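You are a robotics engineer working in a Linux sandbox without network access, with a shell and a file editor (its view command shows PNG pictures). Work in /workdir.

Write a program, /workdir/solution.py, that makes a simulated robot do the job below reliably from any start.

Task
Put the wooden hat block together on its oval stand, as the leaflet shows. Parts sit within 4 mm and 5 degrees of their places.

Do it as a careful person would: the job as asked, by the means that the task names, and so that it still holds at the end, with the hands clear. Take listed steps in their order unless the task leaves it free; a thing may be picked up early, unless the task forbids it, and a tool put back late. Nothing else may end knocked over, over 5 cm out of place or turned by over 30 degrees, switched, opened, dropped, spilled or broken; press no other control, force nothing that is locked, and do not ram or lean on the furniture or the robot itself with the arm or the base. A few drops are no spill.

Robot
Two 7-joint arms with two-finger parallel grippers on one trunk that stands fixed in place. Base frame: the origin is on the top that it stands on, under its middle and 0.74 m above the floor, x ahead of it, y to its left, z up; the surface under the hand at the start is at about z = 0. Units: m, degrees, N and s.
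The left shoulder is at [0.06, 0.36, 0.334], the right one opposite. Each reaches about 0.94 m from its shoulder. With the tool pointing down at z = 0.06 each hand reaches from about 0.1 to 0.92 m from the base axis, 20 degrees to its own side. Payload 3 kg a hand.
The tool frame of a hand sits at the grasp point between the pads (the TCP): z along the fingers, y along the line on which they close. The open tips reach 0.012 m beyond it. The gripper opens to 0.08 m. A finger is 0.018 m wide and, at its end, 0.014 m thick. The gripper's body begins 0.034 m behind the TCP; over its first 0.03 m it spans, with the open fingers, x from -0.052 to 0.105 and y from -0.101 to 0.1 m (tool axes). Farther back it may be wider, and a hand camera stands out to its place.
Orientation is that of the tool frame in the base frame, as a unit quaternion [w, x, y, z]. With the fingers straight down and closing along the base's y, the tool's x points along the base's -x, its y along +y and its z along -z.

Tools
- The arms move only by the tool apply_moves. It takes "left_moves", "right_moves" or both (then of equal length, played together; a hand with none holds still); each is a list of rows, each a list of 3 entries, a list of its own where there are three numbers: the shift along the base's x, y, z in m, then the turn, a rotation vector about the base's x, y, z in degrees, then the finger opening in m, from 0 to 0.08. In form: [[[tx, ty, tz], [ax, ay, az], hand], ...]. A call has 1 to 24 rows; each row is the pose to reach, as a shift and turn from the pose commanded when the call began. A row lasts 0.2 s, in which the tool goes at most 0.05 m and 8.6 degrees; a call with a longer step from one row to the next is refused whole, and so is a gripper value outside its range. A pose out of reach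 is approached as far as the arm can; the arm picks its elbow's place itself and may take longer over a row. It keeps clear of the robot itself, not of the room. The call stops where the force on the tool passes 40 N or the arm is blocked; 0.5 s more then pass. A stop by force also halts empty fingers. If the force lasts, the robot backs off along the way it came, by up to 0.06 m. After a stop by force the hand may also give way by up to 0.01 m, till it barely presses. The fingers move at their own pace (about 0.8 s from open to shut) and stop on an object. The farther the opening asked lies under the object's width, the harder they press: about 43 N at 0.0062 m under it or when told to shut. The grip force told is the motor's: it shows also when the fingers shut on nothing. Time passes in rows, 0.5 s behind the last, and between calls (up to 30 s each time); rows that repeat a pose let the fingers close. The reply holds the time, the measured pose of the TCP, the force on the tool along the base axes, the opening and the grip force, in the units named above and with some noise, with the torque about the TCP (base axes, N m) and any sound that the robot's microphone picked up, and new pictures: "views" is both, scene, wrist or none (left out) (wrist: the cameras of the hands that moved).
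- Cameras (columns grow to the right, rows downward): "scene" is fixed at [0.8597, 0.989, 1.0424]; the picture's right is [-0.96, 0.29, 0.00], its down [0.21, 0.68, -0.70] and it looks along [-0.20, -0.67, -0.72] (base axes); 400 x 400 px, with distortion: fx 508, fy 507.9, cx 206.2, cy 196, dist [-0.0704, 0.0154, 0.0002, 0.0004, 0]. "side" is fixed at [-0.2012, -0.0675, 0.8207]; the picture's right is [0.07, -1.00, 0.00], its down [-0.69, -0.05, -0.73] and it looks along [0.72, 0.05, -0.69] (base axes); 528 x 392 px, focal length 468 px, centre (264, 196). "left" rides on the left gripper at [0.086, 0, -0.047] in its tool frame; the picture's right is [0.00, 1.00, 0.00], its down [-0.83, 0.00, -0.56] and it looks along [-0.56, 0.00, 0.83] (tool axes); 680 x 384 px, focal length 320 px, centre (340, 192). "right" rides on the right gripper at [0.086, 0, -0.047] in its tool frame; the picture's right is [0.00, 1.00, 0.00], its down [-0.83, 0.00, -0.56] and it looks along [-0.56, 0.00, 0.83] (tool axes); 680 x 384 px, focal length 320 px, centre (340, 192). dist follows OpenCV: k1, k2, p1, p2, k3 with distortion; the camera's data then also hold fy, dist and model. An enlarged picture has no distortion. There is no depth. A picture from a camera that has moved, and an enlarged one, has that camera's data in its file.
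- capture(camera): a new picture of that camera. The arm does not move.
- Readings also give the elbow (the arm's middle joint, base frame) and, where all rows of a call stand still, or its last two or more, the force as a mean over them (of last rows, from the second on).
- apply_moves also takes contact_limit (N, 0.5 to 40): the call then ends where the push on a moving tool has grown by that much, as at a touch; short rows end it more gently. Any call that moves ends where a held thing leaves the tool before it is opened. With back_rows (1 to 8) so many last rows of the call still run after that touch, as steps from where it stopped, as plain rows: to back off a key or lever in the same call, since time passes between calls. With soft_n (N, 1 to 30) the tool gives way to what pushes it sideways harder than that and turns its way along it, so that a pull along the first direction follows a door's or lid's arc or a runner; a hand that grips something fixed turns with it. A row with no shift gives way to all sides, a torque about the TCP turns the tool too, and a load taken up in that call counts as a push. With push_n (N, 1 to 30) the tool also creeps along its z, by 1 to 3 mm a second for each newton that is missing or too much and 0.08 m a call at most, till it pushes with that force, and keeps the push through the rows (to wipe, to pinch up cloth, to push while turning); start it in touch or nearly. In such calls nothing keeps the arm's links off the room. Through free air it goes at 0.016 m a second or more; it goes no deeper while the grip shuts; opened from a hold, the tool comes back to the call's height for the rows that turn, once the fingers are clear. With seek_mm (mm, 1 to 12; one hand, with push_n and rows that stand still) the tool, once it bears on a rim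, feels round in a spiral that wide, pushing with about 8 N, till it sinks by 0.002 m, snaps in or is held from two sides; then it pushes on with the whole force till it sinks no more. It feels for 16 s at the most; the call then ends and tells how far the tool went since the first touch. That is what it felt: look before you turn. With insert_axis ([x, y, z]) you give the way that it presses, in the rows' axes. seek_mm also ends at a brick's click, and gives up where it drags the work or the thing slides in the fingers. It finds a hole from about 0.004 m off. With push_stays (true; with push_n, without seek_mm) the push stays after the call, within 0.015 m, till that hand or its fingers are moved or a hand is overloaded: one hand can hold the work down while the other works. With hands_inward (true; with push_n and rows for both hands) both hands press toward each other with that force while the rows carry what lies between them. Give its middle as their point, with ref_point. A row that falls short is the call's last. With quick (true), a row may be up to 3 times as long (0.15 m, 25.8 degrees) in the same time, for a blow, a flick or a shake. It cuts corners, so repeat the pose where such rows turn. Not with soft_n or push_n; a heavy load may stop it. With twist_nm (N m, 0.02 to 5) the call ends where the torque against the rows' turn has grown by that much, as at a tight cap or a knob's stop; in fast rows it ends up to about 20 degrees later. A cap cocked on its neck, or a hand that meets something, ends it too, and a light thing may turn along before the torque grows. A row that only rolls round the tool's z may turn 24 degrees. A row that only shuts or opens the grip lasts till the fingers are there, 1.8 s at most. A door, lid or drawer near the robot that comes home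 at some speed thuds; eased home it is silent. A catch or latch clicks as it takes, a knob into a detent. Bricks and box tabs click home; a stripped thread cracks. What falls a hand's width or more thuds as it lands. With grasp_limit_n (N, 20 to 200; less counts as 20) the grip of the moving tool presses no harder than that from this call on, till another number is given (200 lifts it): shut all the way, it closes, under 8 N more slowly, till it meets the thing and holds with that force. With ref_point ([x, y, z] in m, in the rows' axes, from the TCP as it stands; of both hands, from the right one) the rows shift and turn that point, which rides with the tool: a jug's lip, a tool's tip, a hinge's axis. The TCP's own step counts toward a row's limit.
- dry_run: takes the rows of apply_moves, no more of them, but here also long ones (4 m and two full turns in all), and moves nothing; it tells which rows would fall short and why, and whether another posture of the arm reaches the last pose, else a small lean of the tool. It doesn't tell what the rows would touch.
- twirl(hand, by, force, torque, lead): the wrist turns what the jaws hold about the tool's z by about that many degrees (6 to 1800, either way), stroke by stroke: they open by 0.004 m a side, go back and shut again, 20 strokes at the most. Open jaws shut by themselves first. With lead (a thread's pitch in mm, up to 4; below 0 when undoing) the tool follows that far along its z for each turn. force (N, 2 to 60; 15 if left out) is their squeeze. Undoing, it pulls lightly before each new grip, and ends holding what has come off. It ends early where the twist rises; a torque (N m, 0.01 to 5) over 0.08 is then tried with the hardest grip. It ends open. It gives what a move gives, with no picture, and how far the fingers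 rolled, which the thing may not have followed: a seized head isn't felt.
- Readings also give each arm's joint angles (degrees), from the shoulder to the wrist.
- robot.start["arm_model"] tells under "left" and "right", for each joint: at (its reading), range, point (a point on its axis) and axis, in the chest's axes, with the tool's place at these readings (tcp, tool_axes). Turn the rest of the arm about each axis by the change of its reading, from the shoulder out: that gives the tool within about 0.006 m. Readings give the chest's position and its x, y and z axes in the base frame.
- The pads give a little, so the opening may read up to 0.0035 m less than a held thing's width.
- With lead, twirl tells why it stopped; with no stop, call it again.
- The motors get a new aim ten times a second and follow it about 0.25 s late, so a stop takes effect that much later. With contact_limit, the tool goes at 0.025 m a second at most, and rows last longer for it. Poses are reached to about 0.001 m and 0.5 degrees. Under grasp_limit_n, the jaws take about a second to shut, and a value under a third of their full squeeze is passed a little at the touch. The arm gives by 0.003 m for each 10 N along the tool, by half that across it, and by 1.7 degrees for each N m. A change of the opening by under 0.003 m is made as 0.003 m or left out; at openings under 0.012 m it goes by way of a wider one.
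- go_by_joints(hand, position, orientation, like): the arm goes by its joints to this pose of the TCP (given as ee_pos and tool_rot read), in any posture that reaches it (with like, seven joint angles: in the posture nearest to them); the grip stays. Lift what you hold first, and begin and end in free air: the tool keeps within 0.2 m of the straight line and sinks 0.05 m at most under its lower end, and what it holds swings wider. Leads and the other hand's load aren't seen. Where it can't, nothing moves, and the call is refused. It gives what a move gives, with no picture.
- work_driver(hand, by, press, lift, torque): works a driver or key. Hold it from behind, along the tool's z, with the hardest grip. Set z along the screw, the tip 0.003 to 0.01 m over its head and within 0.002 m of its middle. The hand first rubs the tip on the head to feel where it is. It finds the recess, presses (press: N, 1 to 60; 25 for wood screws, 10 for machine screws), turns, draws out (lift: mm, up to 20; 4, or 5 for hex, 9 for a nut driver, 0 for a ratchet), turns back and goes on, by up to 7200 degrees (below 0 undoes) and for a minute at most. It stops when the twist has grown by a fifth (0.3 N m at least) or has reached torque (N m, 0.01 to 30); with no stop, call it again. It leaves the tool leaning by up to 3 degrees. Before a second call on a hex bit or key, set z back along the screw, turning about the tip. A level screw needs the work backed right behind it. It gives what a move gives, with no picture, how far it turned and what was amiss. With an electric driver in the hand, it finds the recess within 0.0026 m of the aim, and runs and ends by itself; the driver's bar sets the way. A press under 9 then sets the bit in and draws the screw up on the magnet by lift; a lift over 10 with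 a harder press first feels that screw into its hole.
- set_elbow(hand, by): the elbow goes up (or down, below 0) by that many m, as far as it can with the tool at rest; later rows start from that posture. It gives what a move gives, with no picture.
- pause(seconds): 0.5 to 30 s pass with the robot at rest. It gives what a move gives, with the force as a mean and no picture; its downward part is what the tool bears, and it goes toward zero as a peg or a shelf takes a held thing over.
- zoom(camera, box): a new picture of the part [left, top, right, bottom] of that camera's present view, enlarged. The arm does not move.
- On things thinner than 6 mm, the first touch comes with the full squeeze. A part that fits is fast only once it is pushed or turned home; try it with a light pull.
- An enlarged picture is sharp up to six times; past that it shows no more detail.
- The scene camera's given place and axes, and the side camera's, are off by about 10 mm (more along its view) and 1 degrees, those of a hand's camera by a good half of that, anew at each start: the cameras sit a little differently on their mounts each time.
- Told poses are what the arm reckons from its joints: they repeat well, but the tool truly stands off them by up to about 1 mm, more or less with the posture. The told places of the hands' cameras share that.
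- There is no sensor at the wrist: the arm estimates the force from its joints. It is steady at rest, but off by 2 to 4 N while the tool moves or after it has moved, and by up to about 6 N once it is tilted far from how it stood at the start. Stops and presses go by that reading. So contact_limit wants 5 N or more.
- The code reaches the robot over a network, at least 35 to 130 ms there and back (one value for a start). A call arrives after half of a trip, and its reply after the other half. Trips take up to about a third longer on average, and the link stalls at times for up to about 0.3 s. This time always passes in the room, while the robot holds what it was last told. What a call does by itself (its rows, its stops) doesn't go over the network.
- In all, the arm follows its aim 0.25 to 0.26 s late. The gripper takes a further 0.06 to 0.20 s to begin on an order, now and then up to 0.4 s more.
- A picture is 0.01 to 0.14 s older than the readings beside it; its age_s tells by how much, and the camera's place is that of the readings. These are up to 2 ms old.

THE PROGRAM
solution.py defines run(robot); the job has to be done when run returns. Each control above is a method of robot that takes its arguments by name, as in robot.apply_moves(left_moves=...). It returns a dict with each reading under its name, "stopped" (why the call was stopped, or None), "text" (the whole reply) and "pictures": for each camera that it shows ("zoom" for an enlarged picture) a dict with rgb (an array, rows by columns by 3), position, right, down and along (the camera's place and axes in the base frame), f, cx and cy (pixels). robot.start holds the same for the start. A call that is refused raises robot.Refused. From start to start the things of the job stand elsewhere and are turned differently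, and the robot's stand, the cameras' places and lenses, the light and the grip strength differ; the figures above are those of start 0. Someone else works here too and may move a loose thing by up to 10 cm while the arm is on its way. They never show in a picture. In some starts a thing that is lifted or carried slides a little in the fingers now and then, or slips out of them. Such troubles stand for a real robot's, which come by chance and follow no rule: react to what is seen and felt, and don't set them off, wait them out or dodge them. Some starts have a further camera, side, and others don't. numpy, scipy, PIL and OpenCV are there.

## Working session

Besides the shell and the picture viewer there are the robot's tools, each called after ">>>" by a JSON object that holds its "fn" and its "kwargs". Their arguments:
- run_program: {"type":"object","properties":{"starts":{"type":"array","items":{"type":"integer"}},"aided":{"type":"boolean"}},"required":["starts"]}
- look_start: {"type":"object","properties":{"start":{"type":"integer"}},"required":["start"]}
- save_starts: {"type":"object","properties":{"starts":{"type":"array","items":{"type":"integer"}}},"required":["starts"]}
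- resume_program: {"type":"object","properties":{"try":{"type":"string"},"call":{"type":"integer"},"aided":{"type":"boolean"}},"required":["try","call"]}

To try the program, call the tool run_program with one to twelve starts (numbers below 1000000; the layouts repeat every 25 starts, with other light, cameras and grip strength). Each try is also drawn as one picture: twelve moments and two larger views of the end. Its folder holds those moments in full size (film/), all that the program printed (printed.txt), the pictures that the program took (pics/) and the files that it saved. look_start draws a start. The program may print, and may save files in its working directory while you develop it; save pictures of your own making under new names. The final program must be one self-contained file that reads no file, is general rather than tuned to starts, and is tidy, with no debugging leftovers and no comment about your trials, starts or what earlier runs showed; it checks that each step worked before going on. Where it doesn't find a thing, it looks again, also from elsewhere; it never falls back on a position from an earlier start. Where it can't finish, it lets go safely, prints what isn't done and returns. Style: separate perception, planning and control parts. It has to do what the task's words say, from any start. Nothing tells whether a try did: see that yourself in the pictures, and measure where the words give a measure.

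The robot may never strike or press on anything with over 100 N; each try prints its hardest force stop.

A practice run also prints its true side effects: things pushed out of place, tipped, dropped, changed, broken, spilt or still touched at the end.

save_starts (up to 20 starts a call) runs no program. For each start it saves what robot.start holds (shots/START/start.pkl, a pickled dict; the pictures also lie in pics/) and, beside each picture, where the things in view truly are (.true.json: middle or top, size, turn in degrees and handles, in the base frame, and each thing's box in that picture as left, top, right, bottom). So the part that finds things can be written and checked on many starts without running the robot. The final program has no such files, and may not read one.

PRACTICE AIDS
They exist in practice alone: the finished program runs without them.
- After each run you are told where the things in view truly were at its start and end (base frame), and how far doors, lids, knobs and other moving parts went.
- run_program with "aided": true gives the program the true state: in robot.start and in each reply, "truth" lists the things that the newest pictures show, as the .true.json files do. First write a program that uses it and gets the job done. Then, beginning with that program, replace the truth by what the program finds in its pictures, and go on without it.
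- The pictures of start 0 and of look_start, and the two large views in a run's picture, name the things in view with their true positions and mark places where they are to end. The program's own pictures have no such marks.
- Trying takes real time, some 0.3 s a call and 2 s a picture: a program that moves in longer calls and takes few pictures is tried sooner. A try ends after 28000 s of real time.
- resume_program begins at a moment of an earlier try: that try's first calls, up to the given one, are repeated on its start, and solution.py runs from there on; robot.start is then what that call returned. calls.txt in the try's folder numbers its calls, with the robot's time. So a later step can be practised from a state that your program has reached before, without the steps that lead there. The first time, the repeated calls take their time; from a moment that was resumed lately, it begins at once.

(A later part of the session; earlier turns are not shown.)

```bash
cd /workdir; cat src/f_job.py
```

```text
# ======================================================================================
# Control: the job
# ======================================================================================

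class Stuck(Exception):
    """There is no way to go on."""


class Job:
    """Fetches and seats one part after the other, and looks after every step."""

    MAX_ROUNDS = 90
    TRIES_PER_GOAL = 3
    TOUCH = 9.0
    BUMP = 12.0
    SHOVE = 15.0
    # The squeeze on a piece as it is tipped up: light while it would shove the board.
    SQUEEZES = np.interp(Lying.TIPPINGS, (15, 45), (8, 11))
    GIVE = 0.0002
    # The brim's holes have to slide over the pegs' tips, and the key between the crown pieces.
    PRESS = {BRIM: 24.0, LONG: TOUCH, SHORT: TOUCH, KEY: 16.0}
    ON_PEGS = PEG_TOP - STAND_TOP - 0.005
    SHORT_OF_UPRIGHT = 0.004
    # After a slide in the fingers of this much the path is planned anew; after that much the part is gripped anew.
    SMALL_SLIDE, BIG_SLIDE = 0.006, 0.012
    DEEPEST_SAG = 0.03
    # Where else a part is tried, in its own frame, when it lands on something instead of going in.
    FEELERS = [(0, 0), (0, 0), (0, 0.0007), (0, -0.0007), (0.001, 0.0014), (-0.001, -0.0014), (0.0015, 0), (-0.0015, 0)]

    def __init__(self, robot):
        self.body, self.scene = Body(robot), Scene()
        self.assembly, self.router = Assembly(self.scene), Router(self.body, self.scene)
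        self.planner = Planner(self.router, self.assembly)
        self.hold = self.goal = None

    def work(self):
        for _ in range(self.MAX_ROUNDS):
            try:
                if self.scene.missing() or self.assembly.is_upset():
                    self.survey()
                if not self.hold and not self.assembly.loose():
                    self.inspect()
                    if not self.assembly.loose():
                        return
                    continue
                self.take_step()
            except Setback as setback:
                print(f"Setback: {setback}")
                self.withdraw()
        raise Stuck("too many setbacks")

    def take_step(self):
        if self.hold and self.hold.is_astray:
            self.set_aside()
        elif self.hold:
            self.deliver()
        elif transfer := self.planner.next_transfer():
            self.fetch(transfer)
        elif push := self.next_push(Righter, filter(Righter.is_lying, self.scene.parts)):
            self.push(*push)
        elif transfer := self.planner.next_clearing():
            self.fetch(transfer)
        elif push := self.next_push(Nudger, filter(Nudger.can_push, self.assembly.due())):
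            self.push(*push)
        else:
            raise Stuck(f"there is no way to take hold of the {self.assembly.due()[0].shape.name}")

    # Moving

    def travel(self, hand, q):
        """Takes an empty hand to a posture; tells whether there was a route."""
        if np.abs(q - self.body.joints(hand)).max() < 5:
            return True
        route = self.router.route(hand, q)
        return route is not None and all(self.body.swing(hand, posture) for posture in route)

    def send_home(self, hand):
        """Takes an empty hand out of the way; where the other arm hems it in, that one goes first if it can."""
        homes = self.router.homes
        if not self.travel(hand, homes[hand]) and not self.hold and self.travel(other(hand), homes[other(hand)]):
            self.travel(hand, homes[hand])

    def move(self, hand, poses, **options):
        """Moves a hand, and the belief about what it holds; tells why it stopped early, if it did."""
        stopped = self.body.move(hand, poses, **options)
        if self.hold and self.hold.hand == hand:
            part = self.hold.part
            part.pose = self.body.tool(hand) @ inverse(self.hold.grasp)
            if self.body.width(hand) < self.hold.planned.width - 0.012:
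                self.hold = None
                self.scene.lose(part)
                raise Setback(f"the {part.shape.name} slipped out of the fingers")
        return stopped

    def move_freely(self, hand, poses, **options):
        if stopped := self.move(hand, poses, **options):
            raise Setback(f"the {hand} hand met something: {stopped}")

    def withdraw(self):
        """Takes each hand that is down among the things straight up; a held part only a little."""
        for hand in HANDS:
            tool, holds = self.body.tool(hand), self.hold and self.hold.hand == hand
            try:
                if tool[2, 3] < Planner.HOVER_HEIGHT:
                    self.move(hand, [shifted(tool, 0.02 * Z)] if holds else self.planner.approach(tool)[::-1])
            except Setback as setback:
                print(f"Setback: {setback}")

    # Looking

    def view(self, hand, of=None):
        picture = self.body.picture(hand, of)
        return View(picture, self.scene.mounts[hand], self.body.clouds("left") + self.body.clouds("right"))

    def track(self, views, only_held=False):
        """Updates the scene from the views, along with how the held part sits in the fingers."""
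        found, hold = self.scene.found(), self.hold
        if hold:
            T = self.body.tool(hold.hand) @ inverse(hold.grasp)
            self.scene.assume(hold.part, T, Scene.in_hand(T, hold.grasp))
        self.scene.track(views, hold, only_held)
        if hold:
            hold.grasp = inverse(hold.part.pose) @ self.body.tool(hold.hand)
        return [thing for thing in found if thing.pose is None]

    def look(self, views, only_held=False):
        if gone := self.track(views, only_held):
            raise Setback(f"the {gone[0].shape.name} is no longer where it was")
        if self.hold and self.hold.is_astray:
            raise Setback(f"the {self.hold.part.shape.name} can't be made out in the fingers")

    def tour(self, hand, again):
        postures, reached = self.body.chains[hand].postures(survey_poses(hand, again))
        views = [self.view(hand) for q in postures[reached] if self.travel(hand, q)]
        self.send_home(hand)
        return views

    def survey(self):
        """Searches for the missing things from high up: where last seen, then everywhere, then from other places."""
        hands = [other(self.hold.hand)] if self.hold else HANDS
        for hand in hands:
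            self.send_home(hand)
        near = [hand for hand in hands if self.scene.was_on_side(mirrored(hand, Y))]
        rounds = [(near, False), ([hand for hand in hands if hand not in near], False), (hands, True)]
        views, upset = [], self.assembly.is_upset()
        for group, again in (each for each in rounds if each[0]):
            views += [view for hand in group for view in self.tour(hand, again)]
            upset = upset and not self.scene.search_block(views, self.assembly.confirmed)
            if self.scene.found():
                self.track(views)
            self.scene.search(views, self.assembly.vacancies())
            if not self.scene.missing():
                break
        self.scene.search_heaps(views)
        self.assembly.confirm()
        due = self.assembly.due()
        if self.scene.stand.pose is None or not self.hold and due and all(part.pose is None for part in due):
            raise Stuck("can't find the " + ", ".join(thing.shape.name for thing in self.scene.missing()))

    def inspect(self):
        """Looks the finished block over from both sides."""
        views = []
        for hand in HANDS:
            self.send_home(hand)
        for hand in HANDS:
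            points = self.block_points()
            if self.watch(hand, points):
                views.append(self.view(hand, points))
            self.send_home(hand)
        self.look(views)

    def block_points(self):
        return apply(self.scene.stand.pose, np.vstack([oval(0.135, 0.12, 0.02, 16), oval(0.08, 0.06, 0.13, 12)]))

    def watch(self, hand, points):
        return any(self.travel(hand, q) for q in self.router.watching(hand, points)[:6])

    # Fetching

    def fetch(self, transfer):
        hand, part, grasp = transfer.hand, transfer.part, transfer.grasp
        self.send_home(other(hand))
        self.planner.grudges[hand, grasp] += 0.5
        if not self.travel(hand, transfer.posture):
            raise Setback(f"the {hand} arm has no route to the {part.shape.name}")
        self.body.openings[hand] = grasp.entering
        planned = part.pose
        pick = self.checked_pick(transfer, planned)
        self.move_freely(hand, [self.planner.approach(pick)[1]], contact_limit=self.BUMP)
        pick = self.checked_pick(transfer, planned)
        self.move_freely(hand, [self.planner.approach(pick)[1], pick], contact_limit=self.BUMP)
        self.body.set_opening(hand, 0.0)
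        if not -0.007 < self.body.width(hand) - grasp.width < 0.004:
            self.body.set_opening(hand, grasp.entering)
            self.scene.lose(part)
            raise Setback(f"the fingers didn't close well on the {part.shape.name}")
        self.planner.grudges[hand, grasp] -= 0.5
        self.planner.grudges[part] += 1
        self.assembly.confirmed.pop(part, None)
        self.hold, self.goal = Hold(hand, part, grasp.pose, grasp), transfer.goal
        self.move_freely(hand, [shifted(self.body.tool(hand), 0.012 * Z)], step=0.006)
        self.look([self.view(hand)])

    def checked_pick(self, transfer, planned):
        """The tool's pose for the grasp after a fresh look, provided that things still lie as when it was planned."""
        hand, part, grasp = transfer.hand, transfer.part, transfer.grasp
        self.check_unmoved(hand, part, planned)
        pick = part.pose @ grasp.pose
        if not self.planner.has_room(self.router.room(hand, (part,)), [*self.planner.approach(pick), pick], grasp):
            raise Setback(f"things round the {part.shape.name} have moved")
        return pick

    def check_unmoved(self, hand, part, planned):
        self.look([self.view(hand)])
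        distance, angle = gap_between(planned, part.pose)
        if distance > 0.01 or angle > 8:
            raise Setback(f"the {part.shape.name} has moved")

    # Pushing what the jaws can't take

    def next_push(self, pusher, parts):
        for part in parts if self.scene.board.pose is not None else []:
            if stroke := pusher(self.planner, part).next_stroke():
                return part, stroke
        return None

    def push(self, part, stroke):
        """Makes the stroke; where that leaves the part has then to be seen."""
        hand, (run_up, *tools) = stroke.hand, stroke.tools
        self.send_home(other(hand))
        if not self.travel(hand, stroke.posture):
            raise Setback(f"the {hand} arm has no route to the {part.shape.name}")
        self.check_unmoved(hand, part, part.pose)
        self.body.set_opening(hand, 0.0)
        self.move_freely(hand, [self.planner.approach(run_up)[1], run_up], contact_limit=self.BUMP)
        self.move(hand, tools, step=0.005, contact_limit=self.TOUCH if len(stroke.arc) else self.SHOVE)
        self.scene.assume(part, stroke.result, Scene.ANYHOW)
        if len(stroke.arc):
            self.tip_up(hand, part, stroke.arc, unit((tools[-1] - tools[-2])[:3, 3]))
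        else:
            self.move(hand, [self.body.tool(hand) @ inverse(tools[0]) @ run_up])
        self.move_freely(hand, self.planner.approach(self.body.tool(hand))[::-1], step=0.015)
        self.body.set_opening(hand, FULL_OPENING)
        self.scene.lose(part)

    def tip_up(self, hand, part, arc, ahead):
        """Takes the crown up and over from where the piece was felt to bear on the edge.

        The last bit goes by sight: let go beyond upright, the piece would rock back over the edge.
        """
        along = np.cross(Z, ahead)
        axes = [np.array([along, turn(along, angle)[:3, :3] @ ahead]) for angle in Lying.TIPPINGS]
        steps = [0, 0, *range(len(arc))]
        for i, j in zip(steps, steps[1:]):
            offset = axes[i] @ (self.body.tool(hand) - arc[i])[:3, 3]
            offset += self.GIVE * (axes[i] @ self.body.force(hand) + (0, self.SQUEEZES[j]))
            if np.abs(offset).max() > 0.018 or self.move(hand, [shifted(arc[j], offset @ axes[j])], step=0.006):
                return
        points = apply(part.pose, box_corners(LONG.low - 0.02, LONG.high + 0.02))
        watched = self.watch(other(hand), points)
        for _ in range(3):
            self.track([self.view(hand)] + ([self.view(other(hand), points)] if watched else []))
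            if part.pose is None or part.flat:
                break
            beyond = ahead @ part.pose[:3, 2] * CROWN_TOP + self.SHORT_OF_UPRIGHT
            if not 0.002 < abs(beyond) < 0.03:
                break
            self.move(hand, [shifted(self.body.tool(hand), -beyond * ahead)], step=0.003)
        self.move(hand, [shifted(self.body.tool(hand), 0.01 * Z)], step=0.002)

    # Delivering

    def deliver(self):
        """Takes the held part to its goal; if that fails or it has slid, to a free spot; at worst, sets it down."""
        hand, part = self.hold.hand, self.hold.part
        self.send_home(other(hand))
        if self.hold.tries:
            self.look([self.view(hand)], only_held=True)
        self.hold.tries += 1
        goals = []
        if self.hold.slide_since(self.hold.planned.pose) > self.BIG_SLIDE:
            self.planner.grudges[hand, self.hold.planned] += 0.3
        elif self.goal and self.hold.tries <= self.TRIES_PER_GOAL:
            goals = [self.goal] + (self.planner.seats(part) if self.goal.on_stand else [])
        goal, path = self.planner.delivery(self.hold, goals + self.planner.spots(part, enough_space=0.07))
        if goal is None or self.hold.tries > 2 * self.TRIES_PER_GOAL:
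            self.planner.grudges[hand, self.hold.planned] += 2
            self.put_down()
            raise Setback(f"the {part.shape.name} can't be taken anywhere as it is held")
        self.goal = goal
        self.carry(path)
        box = box_corners(part.shape.low, part.shape.high)
        points = np.vstack([apply(part.pose, box), apply(self.assembly.way(goal)[-1], box)])
        points = np.vstack([points, self.block_points()]) if goal.on_stand else points
        watched = self.watch(other(hand), points)

        def look():
            self.look([self.view(hand)] + ([self.view(other(hand), points)] if watched else []))

        self.lower(goal, look)
        self.release(part.pose if goal.on_stand else goal.pose)
        look()
        self.assembly.confirm()
        if goal.on_stand and not self.assembly.seat_of(part):
            raise Setback(f"the {part.shape.name} isn't in its seat")

    def carry(self, path):
        """Follows the path, and looks between its legs whether the part still sits in the fingers as it did."""
        hold, grasp = self.hold, self.hold.grasp
        *legs, last = in_legs([self.body.tool(hold.hand), *path])
        for leg in legs:
            self.move_freely(hold.hand, leg)
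            self.look([self.view(hold.hand)], only_held=True)
            if hold.slide_since(grasp) > self.SMALL_SLIDE:
                raise Setback(f"the {hold.part.shape.name} slid in the fingers")
        self.move_freely(hold.hand, last)

    def bring(self, tool, touch):
        """Takes the holding hand to a pose, or till it touches something; tells how far above that it then is."""
        hand = self.hold.hand
        self.move(hand, [tool], contact_limit=touch)
        return self.body.tool(hand)[2, 3] - tool[2, 3]

    def align(self, goal, look):
        """Brings the held part over its goal, till a look shows that it is there."""
        hold = self.hold
        for attempt in range(5):
            look()
            if hold.slide_since(hold.planned.pose) > self.SMALL_SLIDE and not self.planner.can_lower(hold, goal):
                raise Setback(f"the {hold.part.shape.name} slid so far that the hand has no room to set it down")
            hover = self.assembly.way(goal)[0] @ hold.grasp
            distance, angle = gap_between(hold.part.pose, hover @ inverse(hold.grasp))
            if attempt and distance < 0.002 and angle < 1 or not goal.on_stand and distance < 0.005 and angle < 3:
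                return
            level = shifted(hover, max(self.body.tool(hold.hand)[2, 3] - hover[2, 3], 0) * Z)
            self.move_freely(hold.hand, [level, hover], contact_limit=self.BUMP)
        self.goal = None
        raise Setback(f"the {hold.part.shape.name} won't stay over its place")

    def lower(self, goal, look):
        """Sets the held part down in its goal; where it lands on something, lifts it and tries again."""
        hand, shape = self.hold.hand, goal.shape
        slack, press = (0.003, self.PRESS[shape]) if goal.on_stand else (0.006, self.TOUCH)
        for feeler in self.FEELERS:
            self.align(goal, look)
            shift = self.assembly.way(goal)[-1][:3, :2] @ feeler
            hover, *steps, end = shifted(self.assembly.way(goal) @ self.hold.grasp, shift)
            self.bring(hover, self.BUMP)
            went_in = all(self.bring(T, press) < slack for T in steps)
            if went_in and self.bring(shifted(end, -slack * Z), self.TOUCH) < 2.2 * slack:
                return
            if goal.on_stand and shape is BRIM and self.body.tool(hand)[2, 3] - end[2, 3] < self.ON_PEGS:
                return self.ease_down(end[2, 3])
            tool = self.body.tool(hand)
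            self.move(hand, [shifted(tool, (hover[2, 3] - tool[2, 3]) * Z)], step=0.01)
        self.goal = None
        self.assembly.confirmed.clear()
        raise Setback(f"the {shape.name} won't go in")

    def ease_down(self, height):
        """Frees a brim half that binds on its pegs by gripping it anew; pulling it would lift the stand."""
        hand = self.hold.hand
        for _ in range(3):
            self.body.set_opening(hand, self.hold.planned.leaving)
            self.body.set_opening(hand, 0.0)
            tool = self.body.tool(hand)
            if self.bring(shifted(tool, (height - tool[2, 3]) * Z), self.PRESS[BRIM]) < 0.002:
                return

    def set_aside(self):
        """Gives up a part that is astray in the fingers: on the spot, unless things or the table's edge are there."""
        hold, tool = self.hold, self.body.tool(self.hold.hand)
        self.planner.grudges[hold.hand, hold.planned] += 0.3
        load = Load(hold, self.router.room(hold.hand, (hold.part,)))
        at_edge = self.scene.table.distance(tool[None, :3, 3])[0] > -0.05
        if at_edge or load.clearance([tool, load.at_height(tool, BOARD_TOP + 0.005)]) < 0:
            self.send_home(other(hold.hand))
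            _, path = self.planner.delivery(hold, self.planner.spots(hold.part, enough_space=0.07))
            self.move(hold.hand, [shifted(T, self.DEEPEST_SAG * Z) for T in path or []])
        self.put_down()

    def put_down(self):
        """Lowers the held part till it rests on whatever is under it, and lets go. A touch in free air is doubted."""
        hand, part = self.hold.hand, self.hold.part
        load = Load(self.hold, self.router.room(hand, (part,)))
        for _ in range(3):
            self.bring(load.at_height(self.body.tool(hand), -0.01), self.TOUCH)
            if self.hold.is_astray or load.clearance([self.body.tool(hand)]) < 0.01:
                break
        self.release(part.pose)
        self.scene.lose(part)

    def release(self, T):
        """Lets go of the part, which is then expected at T, and backs away."""
        hold, self.hold = self.hold, None
        self.scene.assume(hold.part, T, Scene.RELEASED)
        self.body.set_opening(hold.hand, hold.planned.leaving)
        self.move_freely(hold.hand, self.planner.approach(self.body.tool(hold.hand))[::-1], step=0.015)

    def finish(self):
        """Leaves both hands empty and clear of the things."""
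        try:
            if self.hold:
                self.put_down()
            for hand in HANDS:
                self.send_home(hand)
        except Setback as setback:
            print(f"Setback: {setback}")
            self.withdraw()


def run(robot):
    job = Job(robot)
    try:
        job.work()
        outcome = "The hat block is put together."
    except Stuck as reason:
        outcome = f"Not done: {reason}. Not in place: " + ", ".join(part.shape.name for part in job.assembly.loose())
    finally:
        job.finish()
    print(outcome)
```

```bash
cd /workdir; cat src/c_search.py
```

```text
# ======================================================================================
# Perception: searching the table for the things, and keeping track of them
# ======================================================================================

def tints(view):
    """How yellow and how red each pixel is, whatever its brightness."""
    red, green, blue = np.log(view.rgb + 0.02).transpose(2, 0, 1)
    return np.dstack([(red + green) / 2 - blue, red - green])


def table_tint(views):
    """The commonest tint among the brighter pixels."""
    bright = np.vstack([tints(v)[(v.clear > 0) & (v.rgb[..., 1] > np.median(v.rgb[..., 1])) & (v.rgb[..., 0] < 0.97)]
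                        for v in views])
    counts, edges = np.histogram(bright[:, 0], 60, (-0.15, 0.45))
    peak = edges[np.convolve(counts, np.ones(3), "same").argmax()] + 0.005
    return np.median(bright[np.abs(bright[:, 0] - peak) < 0.02], 0)


def colour_masks(view, table):
    """What each pixel seems to show. Glare bleaches pale wood to nearly the table's tint, but leaves it greener."""
    yellow, red = (tints(view) - table).transpose(2, 0, 1)
    glare = view.rgb[..., 0] > 0.95 * np.percentile(view.rgb[..., 0] * view.clear, 99.9)
    wood = ((yellow > 0.09) | (red > 0.12) | glare & (yellow > red + 0.025)) & (yellow < 0.72)
    dark = wood & (red > 0.7 * yellow)
    felt = (yellow < -0.07) & (yellow > -0.25)
    board = cv2.morphologyEx(np.uint8(wood | felt), cv2.MORPH_CLOSE, np.ones((5, 5))) > 0
    return {"pale": wood & ~dark, "dark": dark, "wood": wood, "board": board, "table": ~wood & (yellow > -0.06),
            "unsure": wood | glare}


class Volume:
    """The space over the table, in cells, and the colours that the pictures show along the lines through them."""

    CELL = 0.006
    LOW = np.array([-0.1, -0.9, 0.002])
    COUNTS = (185, 300, 34)

    def __init__(self, views):
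        self.views = views
        tables = {mount: table_tint([v for v in views if v.mount is mount]) for mount in {v.mount for v in views}}
        self.masks = [colour_masks(view, tables[view.mount]) for view in views]

    def seen_through(self, view, image):
        """For each cell, the value of the image's pixel that looks through it."""
        camera = inverse(view.pose)
        lens = np.c_[np.eye(3)[:, :2] * view.f, [*view.centre, 1]]
        layers, flags = [], cv2.INTER_NEAREST | cv2.WARP_INVERSE_MAP
        for level in range(self.COUNTS[2]):
            origin = apply(camera, self.LOW + level * self.CELL * Z)
            warp = lens @ np.c_[self.CELL * camera[:3, [1, 0]], origin]
            layers.append(cv2.warpPerspective(image, warp, self.COUNTS[1::-1], flags=flags))
        return np.array(layers)

    def evidence(self, colour, known=()):
        """From -1 to 1: how well the pictures agree that a cell has the colour and isn't a known thing."""
        votes, seen = np.zeros((2, self.COUNTS[2], *self.COUNTS[:2]), np.int16)
        for view, masks in zip(self.views, self.masks):
            vote = np.int16(np.where(masks[colour], 1, np.where(masks["unsure"], 0, -4)) * view.clear)
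            for thing in known:
                for solid in thing.shape.solids:
                    outline = cv2.convexHull(np.int32(view.project(apply(thing.pose, solid.corners)).round()))
                    cv2.fillConvexPoly(vote, outline, 0)
            vote = self.seen_through(view, vote)
            votes += vote
            seen += vote != 0
        return np.clip(votes / np.float32(seen + 1), -1, 1).transpose(1, 2, 0).copy()

    @cached_property
    def bare(self):
        """Which columns of cells stand on something of the table's colour."""
        return cv2.morphologyEx(np.uint8(self.evidence("table")[..., 0] > 0.3), cv2.MORPH_OPEN, np.ones((5, 5)))

    @cached_property
    def table_top(self):
        """Which columns of cells may stand on the table."""
        patches = [c for c in cv2.findContours(self.bare, cv2.RETR_EXTERNAL, cv2.CHAIN_APPROX_SIMPLE)[0]
                   if cv2.contourArea(c) * self.CELL ** 2 > 0.01]
        if not patches:
            return np.ones(self.bare.shape, bool)
        return cv2.fillConvexPoly(0 * self.bare, cv2.convexHull(np.vstack(patches)), 1) > 0

    def table(self, board):
        """The space over and under the table, which bears the arms, the board and the bare patches round that."""
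        patches = cv2.connectedComponents(self.bare)[1][self.bare > 0]
        points = np.pad(np.argwhere(self.bare), ((0, 0), (0, 1))) * self.CELL + self.LOW
        bordering = patches[BOARD.distance(apply(inverse(board), points)) < 0.03]
        outline = np.vstack([FEET, apply(board, BOARD.corners), points[np.isin(patches, bordering)]]) * [1, 1, 0]
        return Solid(np.vstack([outline - Z, outline + Z]))

    def index(self, points):
        return np.round(points / self.CELL).astype(int) @ [self.COUNTS[1] * self.COUNTS[2], self.COUNTS[2], 1]


class Pattern:
    """Points that have a thing's colour and points round it that haven't, and the ways it can rest.

    Colour alone can't tell a pose from its twins, which are turned about the vertical by so many degrees.
    """

    def __init__(self, shape, colour, downs=(-Z,), twins=(0,), yaws=range(0, 360, 10), points=None):
        self.shape, self.colour, self.twins, self.yaws = shape, colour, twins, yaws
        self.inside, self.outside = (p[::len(p) // 120 + 1] for p in points or self._filling(shape))
        self.anchor = self.inside[np.linalg.norm(self.inside - self.inside.mean(0), axis=1).argmin()]
        rests = [turn(np.cross(down, -Z) if abs(down[2]) < 1 else X, angle_between(down, -Z)) for down in downs]
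        self.rests = [shifted(rest, -apply(rest, shape.corners)[:, 2].min() * Z) for rest in rests]

    @staticmethod
    def _filling(shape):
        points = np.random.default_rng(0).uniform(shape.low - 0.02, shape.high + 0.02, (6000, 3))
        depth = shape.distance(points)
        return points[depth < -0.003], points[(depth > 0.006) & (depth < 0.016) & (points[:, 2] > 0)]

    def _matches(self, volume, evidence, rest):
        """Scores and poses of the best few places for the thing in one way of resting."""
        level = int(round((apply(rest, self.anchor)[2] - volume.LOW[2]) / volume.CELL))
        spots = np.argwhere((evidence[..., level] > 0.25) & volume.table_top)
        spots = spots[::len(spots) // 2500 + 1]
        spots = np.c_[spots, np.full(len(spots), level)] * volume.CELL
        poses = [turn(Z, yaw) @ rest for yaw in self.yaws]

        def mean(T, points):
            offsets = volume.index((points - self.anchor) @ T[:3, :3].T)
            return evidence.take(volume.index(spots)[:, None] + offsets, mode="clip").mean(1)

        scores = np.array([mean(T, self.inside) - 0.6 * mean(T, self.outside) for T in poses])
        for _ in range(4 if len(spots) else 0):
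            yaw, spot = np.unravel_index(scores.argmax(), scores.shape)
            shift = (spots[spot] + volume.LOW - apply(poses[yaw], self.anchor)) * [1, 1, 0]
            yield scores[yaw, spot], shifted(poses[yaw], shift)
            scores[:, np.linalg.norm(spots - spots[spot], axis=1) < 0.04] = -2

    def proposals(self, volume, evidence, floors, thorough):
        """Poses worth fitting: the best few, or the best of each way of resting at each likely place."""
        matches = [(score, i, T) for i, rest in enumerate(self.rests) for floor in floors
                   for score, T in self._matches(volume, evidence, shifted(rest, floor * Z)) if score > 0.2]
        places, chosen = [], {}
        for _, rest, T in sorted(matches, key=lambda match: -match[0]):
            middle = apply(T, self.inside.mean(0))
            near = [i for i, place in enumerate(places) if np.linalg.norm((middle - place)[:2]) < 0.04]
            places += [] if near else [middle]
            chosen.setdefault((near[0] if near else len(places) - 1, rest), (T, middle))
        kept = [match for (place, _), match in chosen.items() if place < 5] if thorough else list(chosen.values())[:5]
        twins = range(0, 360, 45) if thorough and len(self.twins) > 2 else self.twins
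        return [spun(T, middle, yaw) for T, middle in kept for yaw in twins]


def frame_points(a, b):
    """Points along an oblong at about the height of the board."""
    corners = closed(oblong(a, b, 0.009))
    return np.linspace(corners[:-1], corners[1:], 16).reshape(-1, 3)


PATTERNS = {pattern.shape: pattern for pattern in (
    Pattern(BOARD, "board", yaws=range(0, 180, 2), points=(frame_points(0.392, 0.137), frame_points(0.428, 0.173))),
    Pattern(LEAFLET, "wood", yaws=range(0, 360, 3),
            points=(np.vstack(printed_ovals(0.3) + printed_ovals(0.7)), np.vstack(printed_ovals(1.25)))),
    Pattern(STAND, "pale", yaws=range(0, 180, 10)),
    Pattern(BRIM, "dark", (-Z, Z)),
    Pattern(LONG, "pale", (-Z, Y, -Y), twins=(0, 180)),
    Pattern(SHORT, "pale", (-Z, Y, -Y, X, -X), twins=(0, 90, 180, 270)),
    Pattern(KEY, "pale", (-Z, X, Y), twins=(0, 90, 180, 270)))}


@dataclass
class Effort:
    """One round of the search: the heights that things may rest on, and how widely their edges are sought."""
    floors: list
    thorough: bool
    reaches: tuple


class Scene:
    """Where the things are believed to be, how the cameras sit on the hands, and how sure all that is."""

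    ANYHOW = spread(0.01, 8)
    FLAT = spread(0.01, 0.03, rise=0.0003, spin=8)
    RELEASED = spread(0.003, 3)
    SEATED = spread(0.001, 0.03, rise=0.0003, spin=1)
    SLIDING = spread(0.0003, 0, rise=0, spin=0.15)
    ROCKING = spread(0.0004, 0.3)
    VIEW_ERROR = spread(0.0004, 0.06)
    FLOORS = np.array([0.0, BOARD_TOP, BOARD_TOP + STAND_TOP])
    # Dark things, whose edges often don't show.
    FAINT = (BOARD, STAND, BRIM)
    CONVINCING = 0.68
    LEANING = 0.52
    LIKELY = 0.42
    COARSE = (24, 24, 17, 12, 8, 5, 3)
    FINE = (8, 5, 3, 2)
    # How far a held part may have swung and sunk between the pads.
    SLIDES = [*itertools.product((0, -12, 12, -25, 25), (0.002, 0.012)), (0, 0.024), (0, 0.036)]
    EFFORTS = (Effort([0.005], False, COARSE), Effort([0.005], True, COARSE),
               Effort([0.005], True, (48, 48, 34) + COARSE), Effort([0.026, 0.045], True, (34,) + COARSE))
    # The rounds of trial and error: how many poses are tried, and by about what shift and turn they differ.
    JOLTS = ((120, 0.035, 25), (60, 0.02, 30), (40, 0.008, 15))

    def __init__(self):
        self.mounts = {hand: Estimate(pose=np.eye(4)) for hand in HANDS}
        self.board, self.leaflet, self.stand = Estimate(BOARD), Estimate(LEAFLET), Estimate(STAND)
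        self.parts = [Estimate(shape) for shape in LEAFLET_ORDER]
        self.things = [self.board, self.leaflet, self.stand] + self.parts
        self.slots = {e: 6 * i + np.arange(6) for i, e in enumerate(list(self.mounts.values()) + self.things)}
        self.doubt = block_diag(*[spread(0.006, 0.7)] * len(self.slots))
        self.last_seen, self.table, self.chance = {}, None, np.random.default_rng(0)

    def found(self):
        return [thing for thing in self.things if thing.pose is not None]

    def missing(self):
        return [thing for thing in self.things if thing.pose is None]

    def assume(self, thing, T, doubt, flat=False):
        """Forgets what was known of a thing's pose, and takes it to be T."""
        thing.pose, thing.flat = T, flat
        self.doubt[self.slots[thing]] = self.doubt[:, self.slots[thing]] = 0
        self.loosen(thing, doubt)

    def adopt(self, thing, guess):
        self.assume(thing, guess.pose, self.FLAT if guess.flat else self.ANYHOW, guess.flat)

    def loosen(self, thing, doubt):
        self.doubt[np.ix_(self.slots[thing], self.slots[thing])] += doubt

    def lose(self, thing):
        if thing.pose is not None:
            thing.pose, self.last_seen[thing] = None, thing.pose

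    def was_on_side(self, side):
        """Whether a missing thing was last seen, or might have got to, on that side of the robot."""
        return any(thing not in self.last_seen or self.last_seen[thing][:3, 3] @ side > -0.1
                   for thing in self.missing())

    @staticmethod
    def in_hand(T, grasp, freedom=1):
        """The doubt about a held part's pose: it can slide and swing between the pads, and do little else."""
        axes = (T @ grasp)[:3, :3]
        rates = block_diag(axes, axes)
        rates[:3, 3:] = np.cross(axes.T, -T[:3, :3] @ grasp[:3, 3]).T
        loose = freedom * np.r_[0.0025, 0.0005, 0.0025, np.radians([0.8, 3, 0.8])]
        return rates @ np.diag(loose ** 2) @ rates.T

    def correct(self, views, reaches, learn=True):
        """Fits the mounts and all found things to the views."""
        things = self.found()
        estimates = list(self.mounts.values()) + things
        where = np.concatenate([self.slots[e] for e in estimates])
        information = np.linalg.inv(block_diag(self.doubt[np.ix_(where, where)], *[self.VIEW_ERROR] * len(views)))
        known = adjust(estimates + [view.error for view in views], information, views, things, things, reaches)
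        if learn:
            self.doubt[np.ix_(where, where)] = np.linalg.inv(known)[:len(where), :len(where)]

    # Keeping track

    def track(self, views, hold=None, only_held=False):
        """Follows the things in new views. One that isn't where it was is fitted anew, or else goes missing."""
        for thing in self.found():
            self.loosen(thing, self.SLIDING if thing.flat else self.ROCKING)
        self.correct(views, (5, 3, 1.5), learn=False)
        for thing in [hold.part] if only_held else self.found():
            count, share = support(views, thing, self.found())
            if hold and hold.part is thing:
                if share < (0.5 if thing.shape in self.FAINT and len(views) == 1 else 0.85):
                    self._refit_held(views, hold, share)
            elif count > (100 if thing.shape in self.FAINT else 40) and (share < 0.7 or not thing.flat):
                self._refit(views, thing, share)
        self.correct(views, (2, 1.2))
        if hold:
            count, share = support(views, hold.part, self.found())
            hold.is_astray = share < 0.3 if count > 40 else hold.is_astray

    def _refit(self, views, thing, share):
        last, thing.pose = thing.pose, None
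        guesses = [guess for reaches in (self.COARSE, self.FINE)
                   for guess in self._guesses(views, thing.shape, last, reaches)]
        best = max(guesses, key=lambda guess: self._merit(views, guess))
        merit = self._merit(views, best)
        settles = best.flat and not thing.flat and gap_between(last, best.pose)[0] < 0.004
        thing.pose = last
        if merit > max(0.62, share + (-0.05 if settles else 0.12)):
            self.adopt(thing, best)
        elif share < (0.25 if thing.shape in self.FAINT else 0.36):
            self.lose(thing)

    def _refit_held(self, views, hold, share):
        part, last, tool = hold.part, hold.part.pose, hold.part.pose @ hold.grasp
        starts = [last] + [shifted(spun(tool @ inverse(hold.planned.pose), tool[:3, 3], swing, tool[:3, 1]), -sunk * Z)
                           for swing, sunk in self.SLIDES]
        part.pose = None
        guesses = [self._fitted(views, Estimate(part.shape, T), self.in_hand(T, hold.grasp, freedom), reaches)
                   for T in starts for freedom, reaches in ((5, self.COARSE), (2, self.FINE))]
        best = max(guesses, key=lambda guess: self._merit(views, guess))
        better = self._merit(views, best) > max(0.55, share + 0.04)
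        part.pose = last
        if better:
            self.assume(part, best.pose, self.in_hand(best.pose, hold.grasp))

    # Searching

    def search(self, views, hints=()):
        """Finds the missing things: the board first, since it shows how the cameras sit. Hints are tried first."""
        self._search_near(views, self.FINE, hints)
        if self.board.pose is None:
            guesses = self._candidates(Volume(views), [PATTERNS[BOARD]], self.EFFORTS[0])
            if not guesses:
                return
            self.adopt(self.board, max(guesses, key=lambda guess: self._merit(views, guess)))
            self.correct(views, self.COARSE, learn=False)
        volume = Volume(views) if self.missing() else None
        self.table = self.table or volume.table(self.board.pose)
        for effort in self.EFFORTS:
            for shapes in ((STAND, BRIM), (LEAFLET,), (LONG,), (KEY, SHORT)):
                patterns = [PATTERNS[shape] for shape in shapes if shape in [thing.shape for thing in self.missing()]]
                needed = self.CONVINCING - 0.08 * (LEAFLET in shapes)
                self._accept_best(views, self._candidates(volume, patterns, effort), needed)
        self._search_near(views, self.COARSE)
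        self.correct(views, (5, 2))

    def _search_near(self, views, reaches, hints=()):
        """Seeks the missing things by their edges alone, round where they were last seen and round the hints."""
        hints = [Estimate(thing.shape, T) for thing, T in self.last_seen.items() if thing.pose is None] + list(hints)
        guesses = [guess for hint in hints for guess in self._guesses(views, hint.shape, hint.pose, reaches)]
        self._accept_best(views, guesses, self.CONVINCING)

    def search_block(self, views, load):
        """Seeks the stand as one thing with the parts that hide it, given their poses on it; tells if it was found."""
        members = {self.stand: np.eye(4), **load}
        block = Group([(thing.shape, T) for thing, T in members.items()])
        beliefs = {thing: thing.pose for thing in members if thing.pose is not None}
        for thing in beliefs:
            self.lose(thing)
        guesses = self._guesses(views, block, self.last_seen[self.stand], self.COARSE)
        if max(self._merit(views, guess) for guess in guesses) < self.CONVINCING:
            pattern = Pattern(block, "wood", twins=range(0, 360, 30))
            guesses += self._candidates(Volume(views), [pattern], self.EFFORTS[0])
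        best = max(guesses, key=lambda guess: self._merit(views, guess))
        if self._merit(views, best) < self.LIKELY:
            for thing, T in beliefs.items():
                thing.pose = T
            return False
        for thing, T in members.items():
            self.assume(thing, best.pose @ T, self.SEATED, flat=True)
        return True

    def search_heaps(self, views):
        """Seeks the fallen parts that may lean on others by trial and error, from the best guesses so far."""
        for part in self.parts:
            if part.pose is None and part in self.last_seen:
                shape, last = part.shape, self.last_seen[part]
                near = sorted(views, key=lambda view: np.linalg.norm(view.project(last[:3, 3]) - view.centre))[:6]
                best, parents = self._candidates(Volume(views), [PATTERNS[shape]], self.EFFORTS[-1]), [last]
                for count, shift, degrees in self.JOLTS:
                    starts = [self._jolted(shape, parents[i % len(parents)], shift, degrees) for i in range(count)]
                    best += [guess for T in starts for guess in self._guesses(near, shape, T, self.COARSE)]
                    best = sorted(best, key=lambda guess: -self._merit(near, guess))[:5]
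                    parents = [guess.pose for guess in best]
                guesses = [guess for T in parents for guess in self._guesses(views, shape, T, self.FINE)]
                self._accept_best(views, guesses, self.LEANING)

    def _jolted(self, shape, T, shift, degrees):
        """A pose by chance near T, or near T tumbled over, let down till it touches what lies there."""
        centre, axis = apply(T, shape.middle), T[:3, self.chance.integers(3)]
        T = spun(T, centre, self.chance.choice([0, 0, 0, 90, 180, 270]), axis)
        T = spun(T, centre, self.chance.normal(0, degrees), self.chance.normal(size=3))
        T = shifted(T, np.r_[self.chance.normal(0, shift, 2), 0.3])
        points = apply(T, shape.skin)
        falls = [solid.entry(apply(inverse(thing.pose), points), -thing.pose[2, :3])
                 for thing in self.found() for solid in thing.shape.solids]
        return shifted(T, -min(points[:, 2].min(), *falls) * Z)

    def _candidates(self, volume, patterns, effort):
        known = [thing for thing in self.found() if thing is not self.board]
        guesses = []
        for pattern in patterns:
            floors = [0.0] if pattern.shape in (BOARD, LEAFLET) else effort.floors
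            for T in pattern.proposals(volume, volume.evidence(pattern.colour, known), floors, effort.thorough):
                guesses += self._guesses(volume.views, pattern.shape, T, effort.reaches)
        return guesses

    def _fitted(self, views, guess, doubt, reaches):
        adjust([guess], np.linalg.inv(doubt), views, [guess], self.found(), reaches)
        return guess

    def _guesses(self, views, shape, T, reaches):
        """The shape, drawn from T to the pictures' edges; if about upright or lying, also level on a floor near it."""
        def flat_on(floor, start):
            return Estimate(shape, pose([*start[:2, 3], floor]) @ turn(Z, heading(start[:3, 0])), flat=True)

        if shape in (BOARD, LEAFLET):
            return [self._fitted(views, flat_on(0.0, T), self.FLAT, reaches)]
        free = self._fitted(views, Estimate(shape, T), self.ANYHOW, reaches)
        tilt, offsets = angle_between(free.pose[:3, 2], Z), np.abs(free.pose[2, 3] - self.FLOORS)
        if abs(tilt - 90) < 8:
            return [free, self._fitted(views, Estimate(shape, self._levelled(shape, free.pose)), self.FLAT, self.FINE)]
        flats = [self._fitted(views, flat_on(floor, free.pose), self.FLAT, self.FINE)
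                 for floor in self.FLOORS[offsets < 0.007] if tilt < 8]
        return flats if tilt < 2 and offsets.min() < 0.0028 else [free] + flats

    def _levelled(self, shape, T):
        """The pose nearest to T in which the shape rests on a floor with one of its axes upright."""
        up = max([*T[:3, :3].T, *-T[:3, :3].T], key=lambda axis: axis[2])
        T = spun(T, apply(T, shape.middle), angle_between(up, Z), np.cross(up, Z))
        return shifted(T, min(self.FLOORS - apply(T, shape.corners)[:, 2].min(), key=abs) * Z)

    def _merit(self, views, guess):
        """The share of a guess's edges that the pictures show; nothing where it runs into another thing."""
        points = apply(guess.pose, np.vstack([guess.shape.skin, guess.shape.core]))
        depths = [thing.shape.distance(apply(inverse(thing.pose), points)).min() for thing in self.found()]
        if min(depths + [points[:, 2].min()]) < -0.005:
            return 0.0
        count, share = support(views, guess, self.found())
        return (share + 0.04 * guess.flat) * count / (count + 10)

    def _accept_best(self, views, guesses, needed):
        """Accepts guesses one by one, the best first, each judged among the things accepted before."""
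        while True:
            wanted = {thing.shape: thing for thing in self.missing()}
            merits = {guess: self._merit(views, guess) for guess in guesses if guess.shape in wanted}
            if max(merits.values(), default=0) < needed:
                return
            best = max(merits, key=merits.get)
            guesses = [guess for guess, merit in merits.items() if merit > 0.4 and guess is not best]
            self.adopt(wanted[best.shape], best)
            self.correct(views, (12, 8, 5), learn=False)
```

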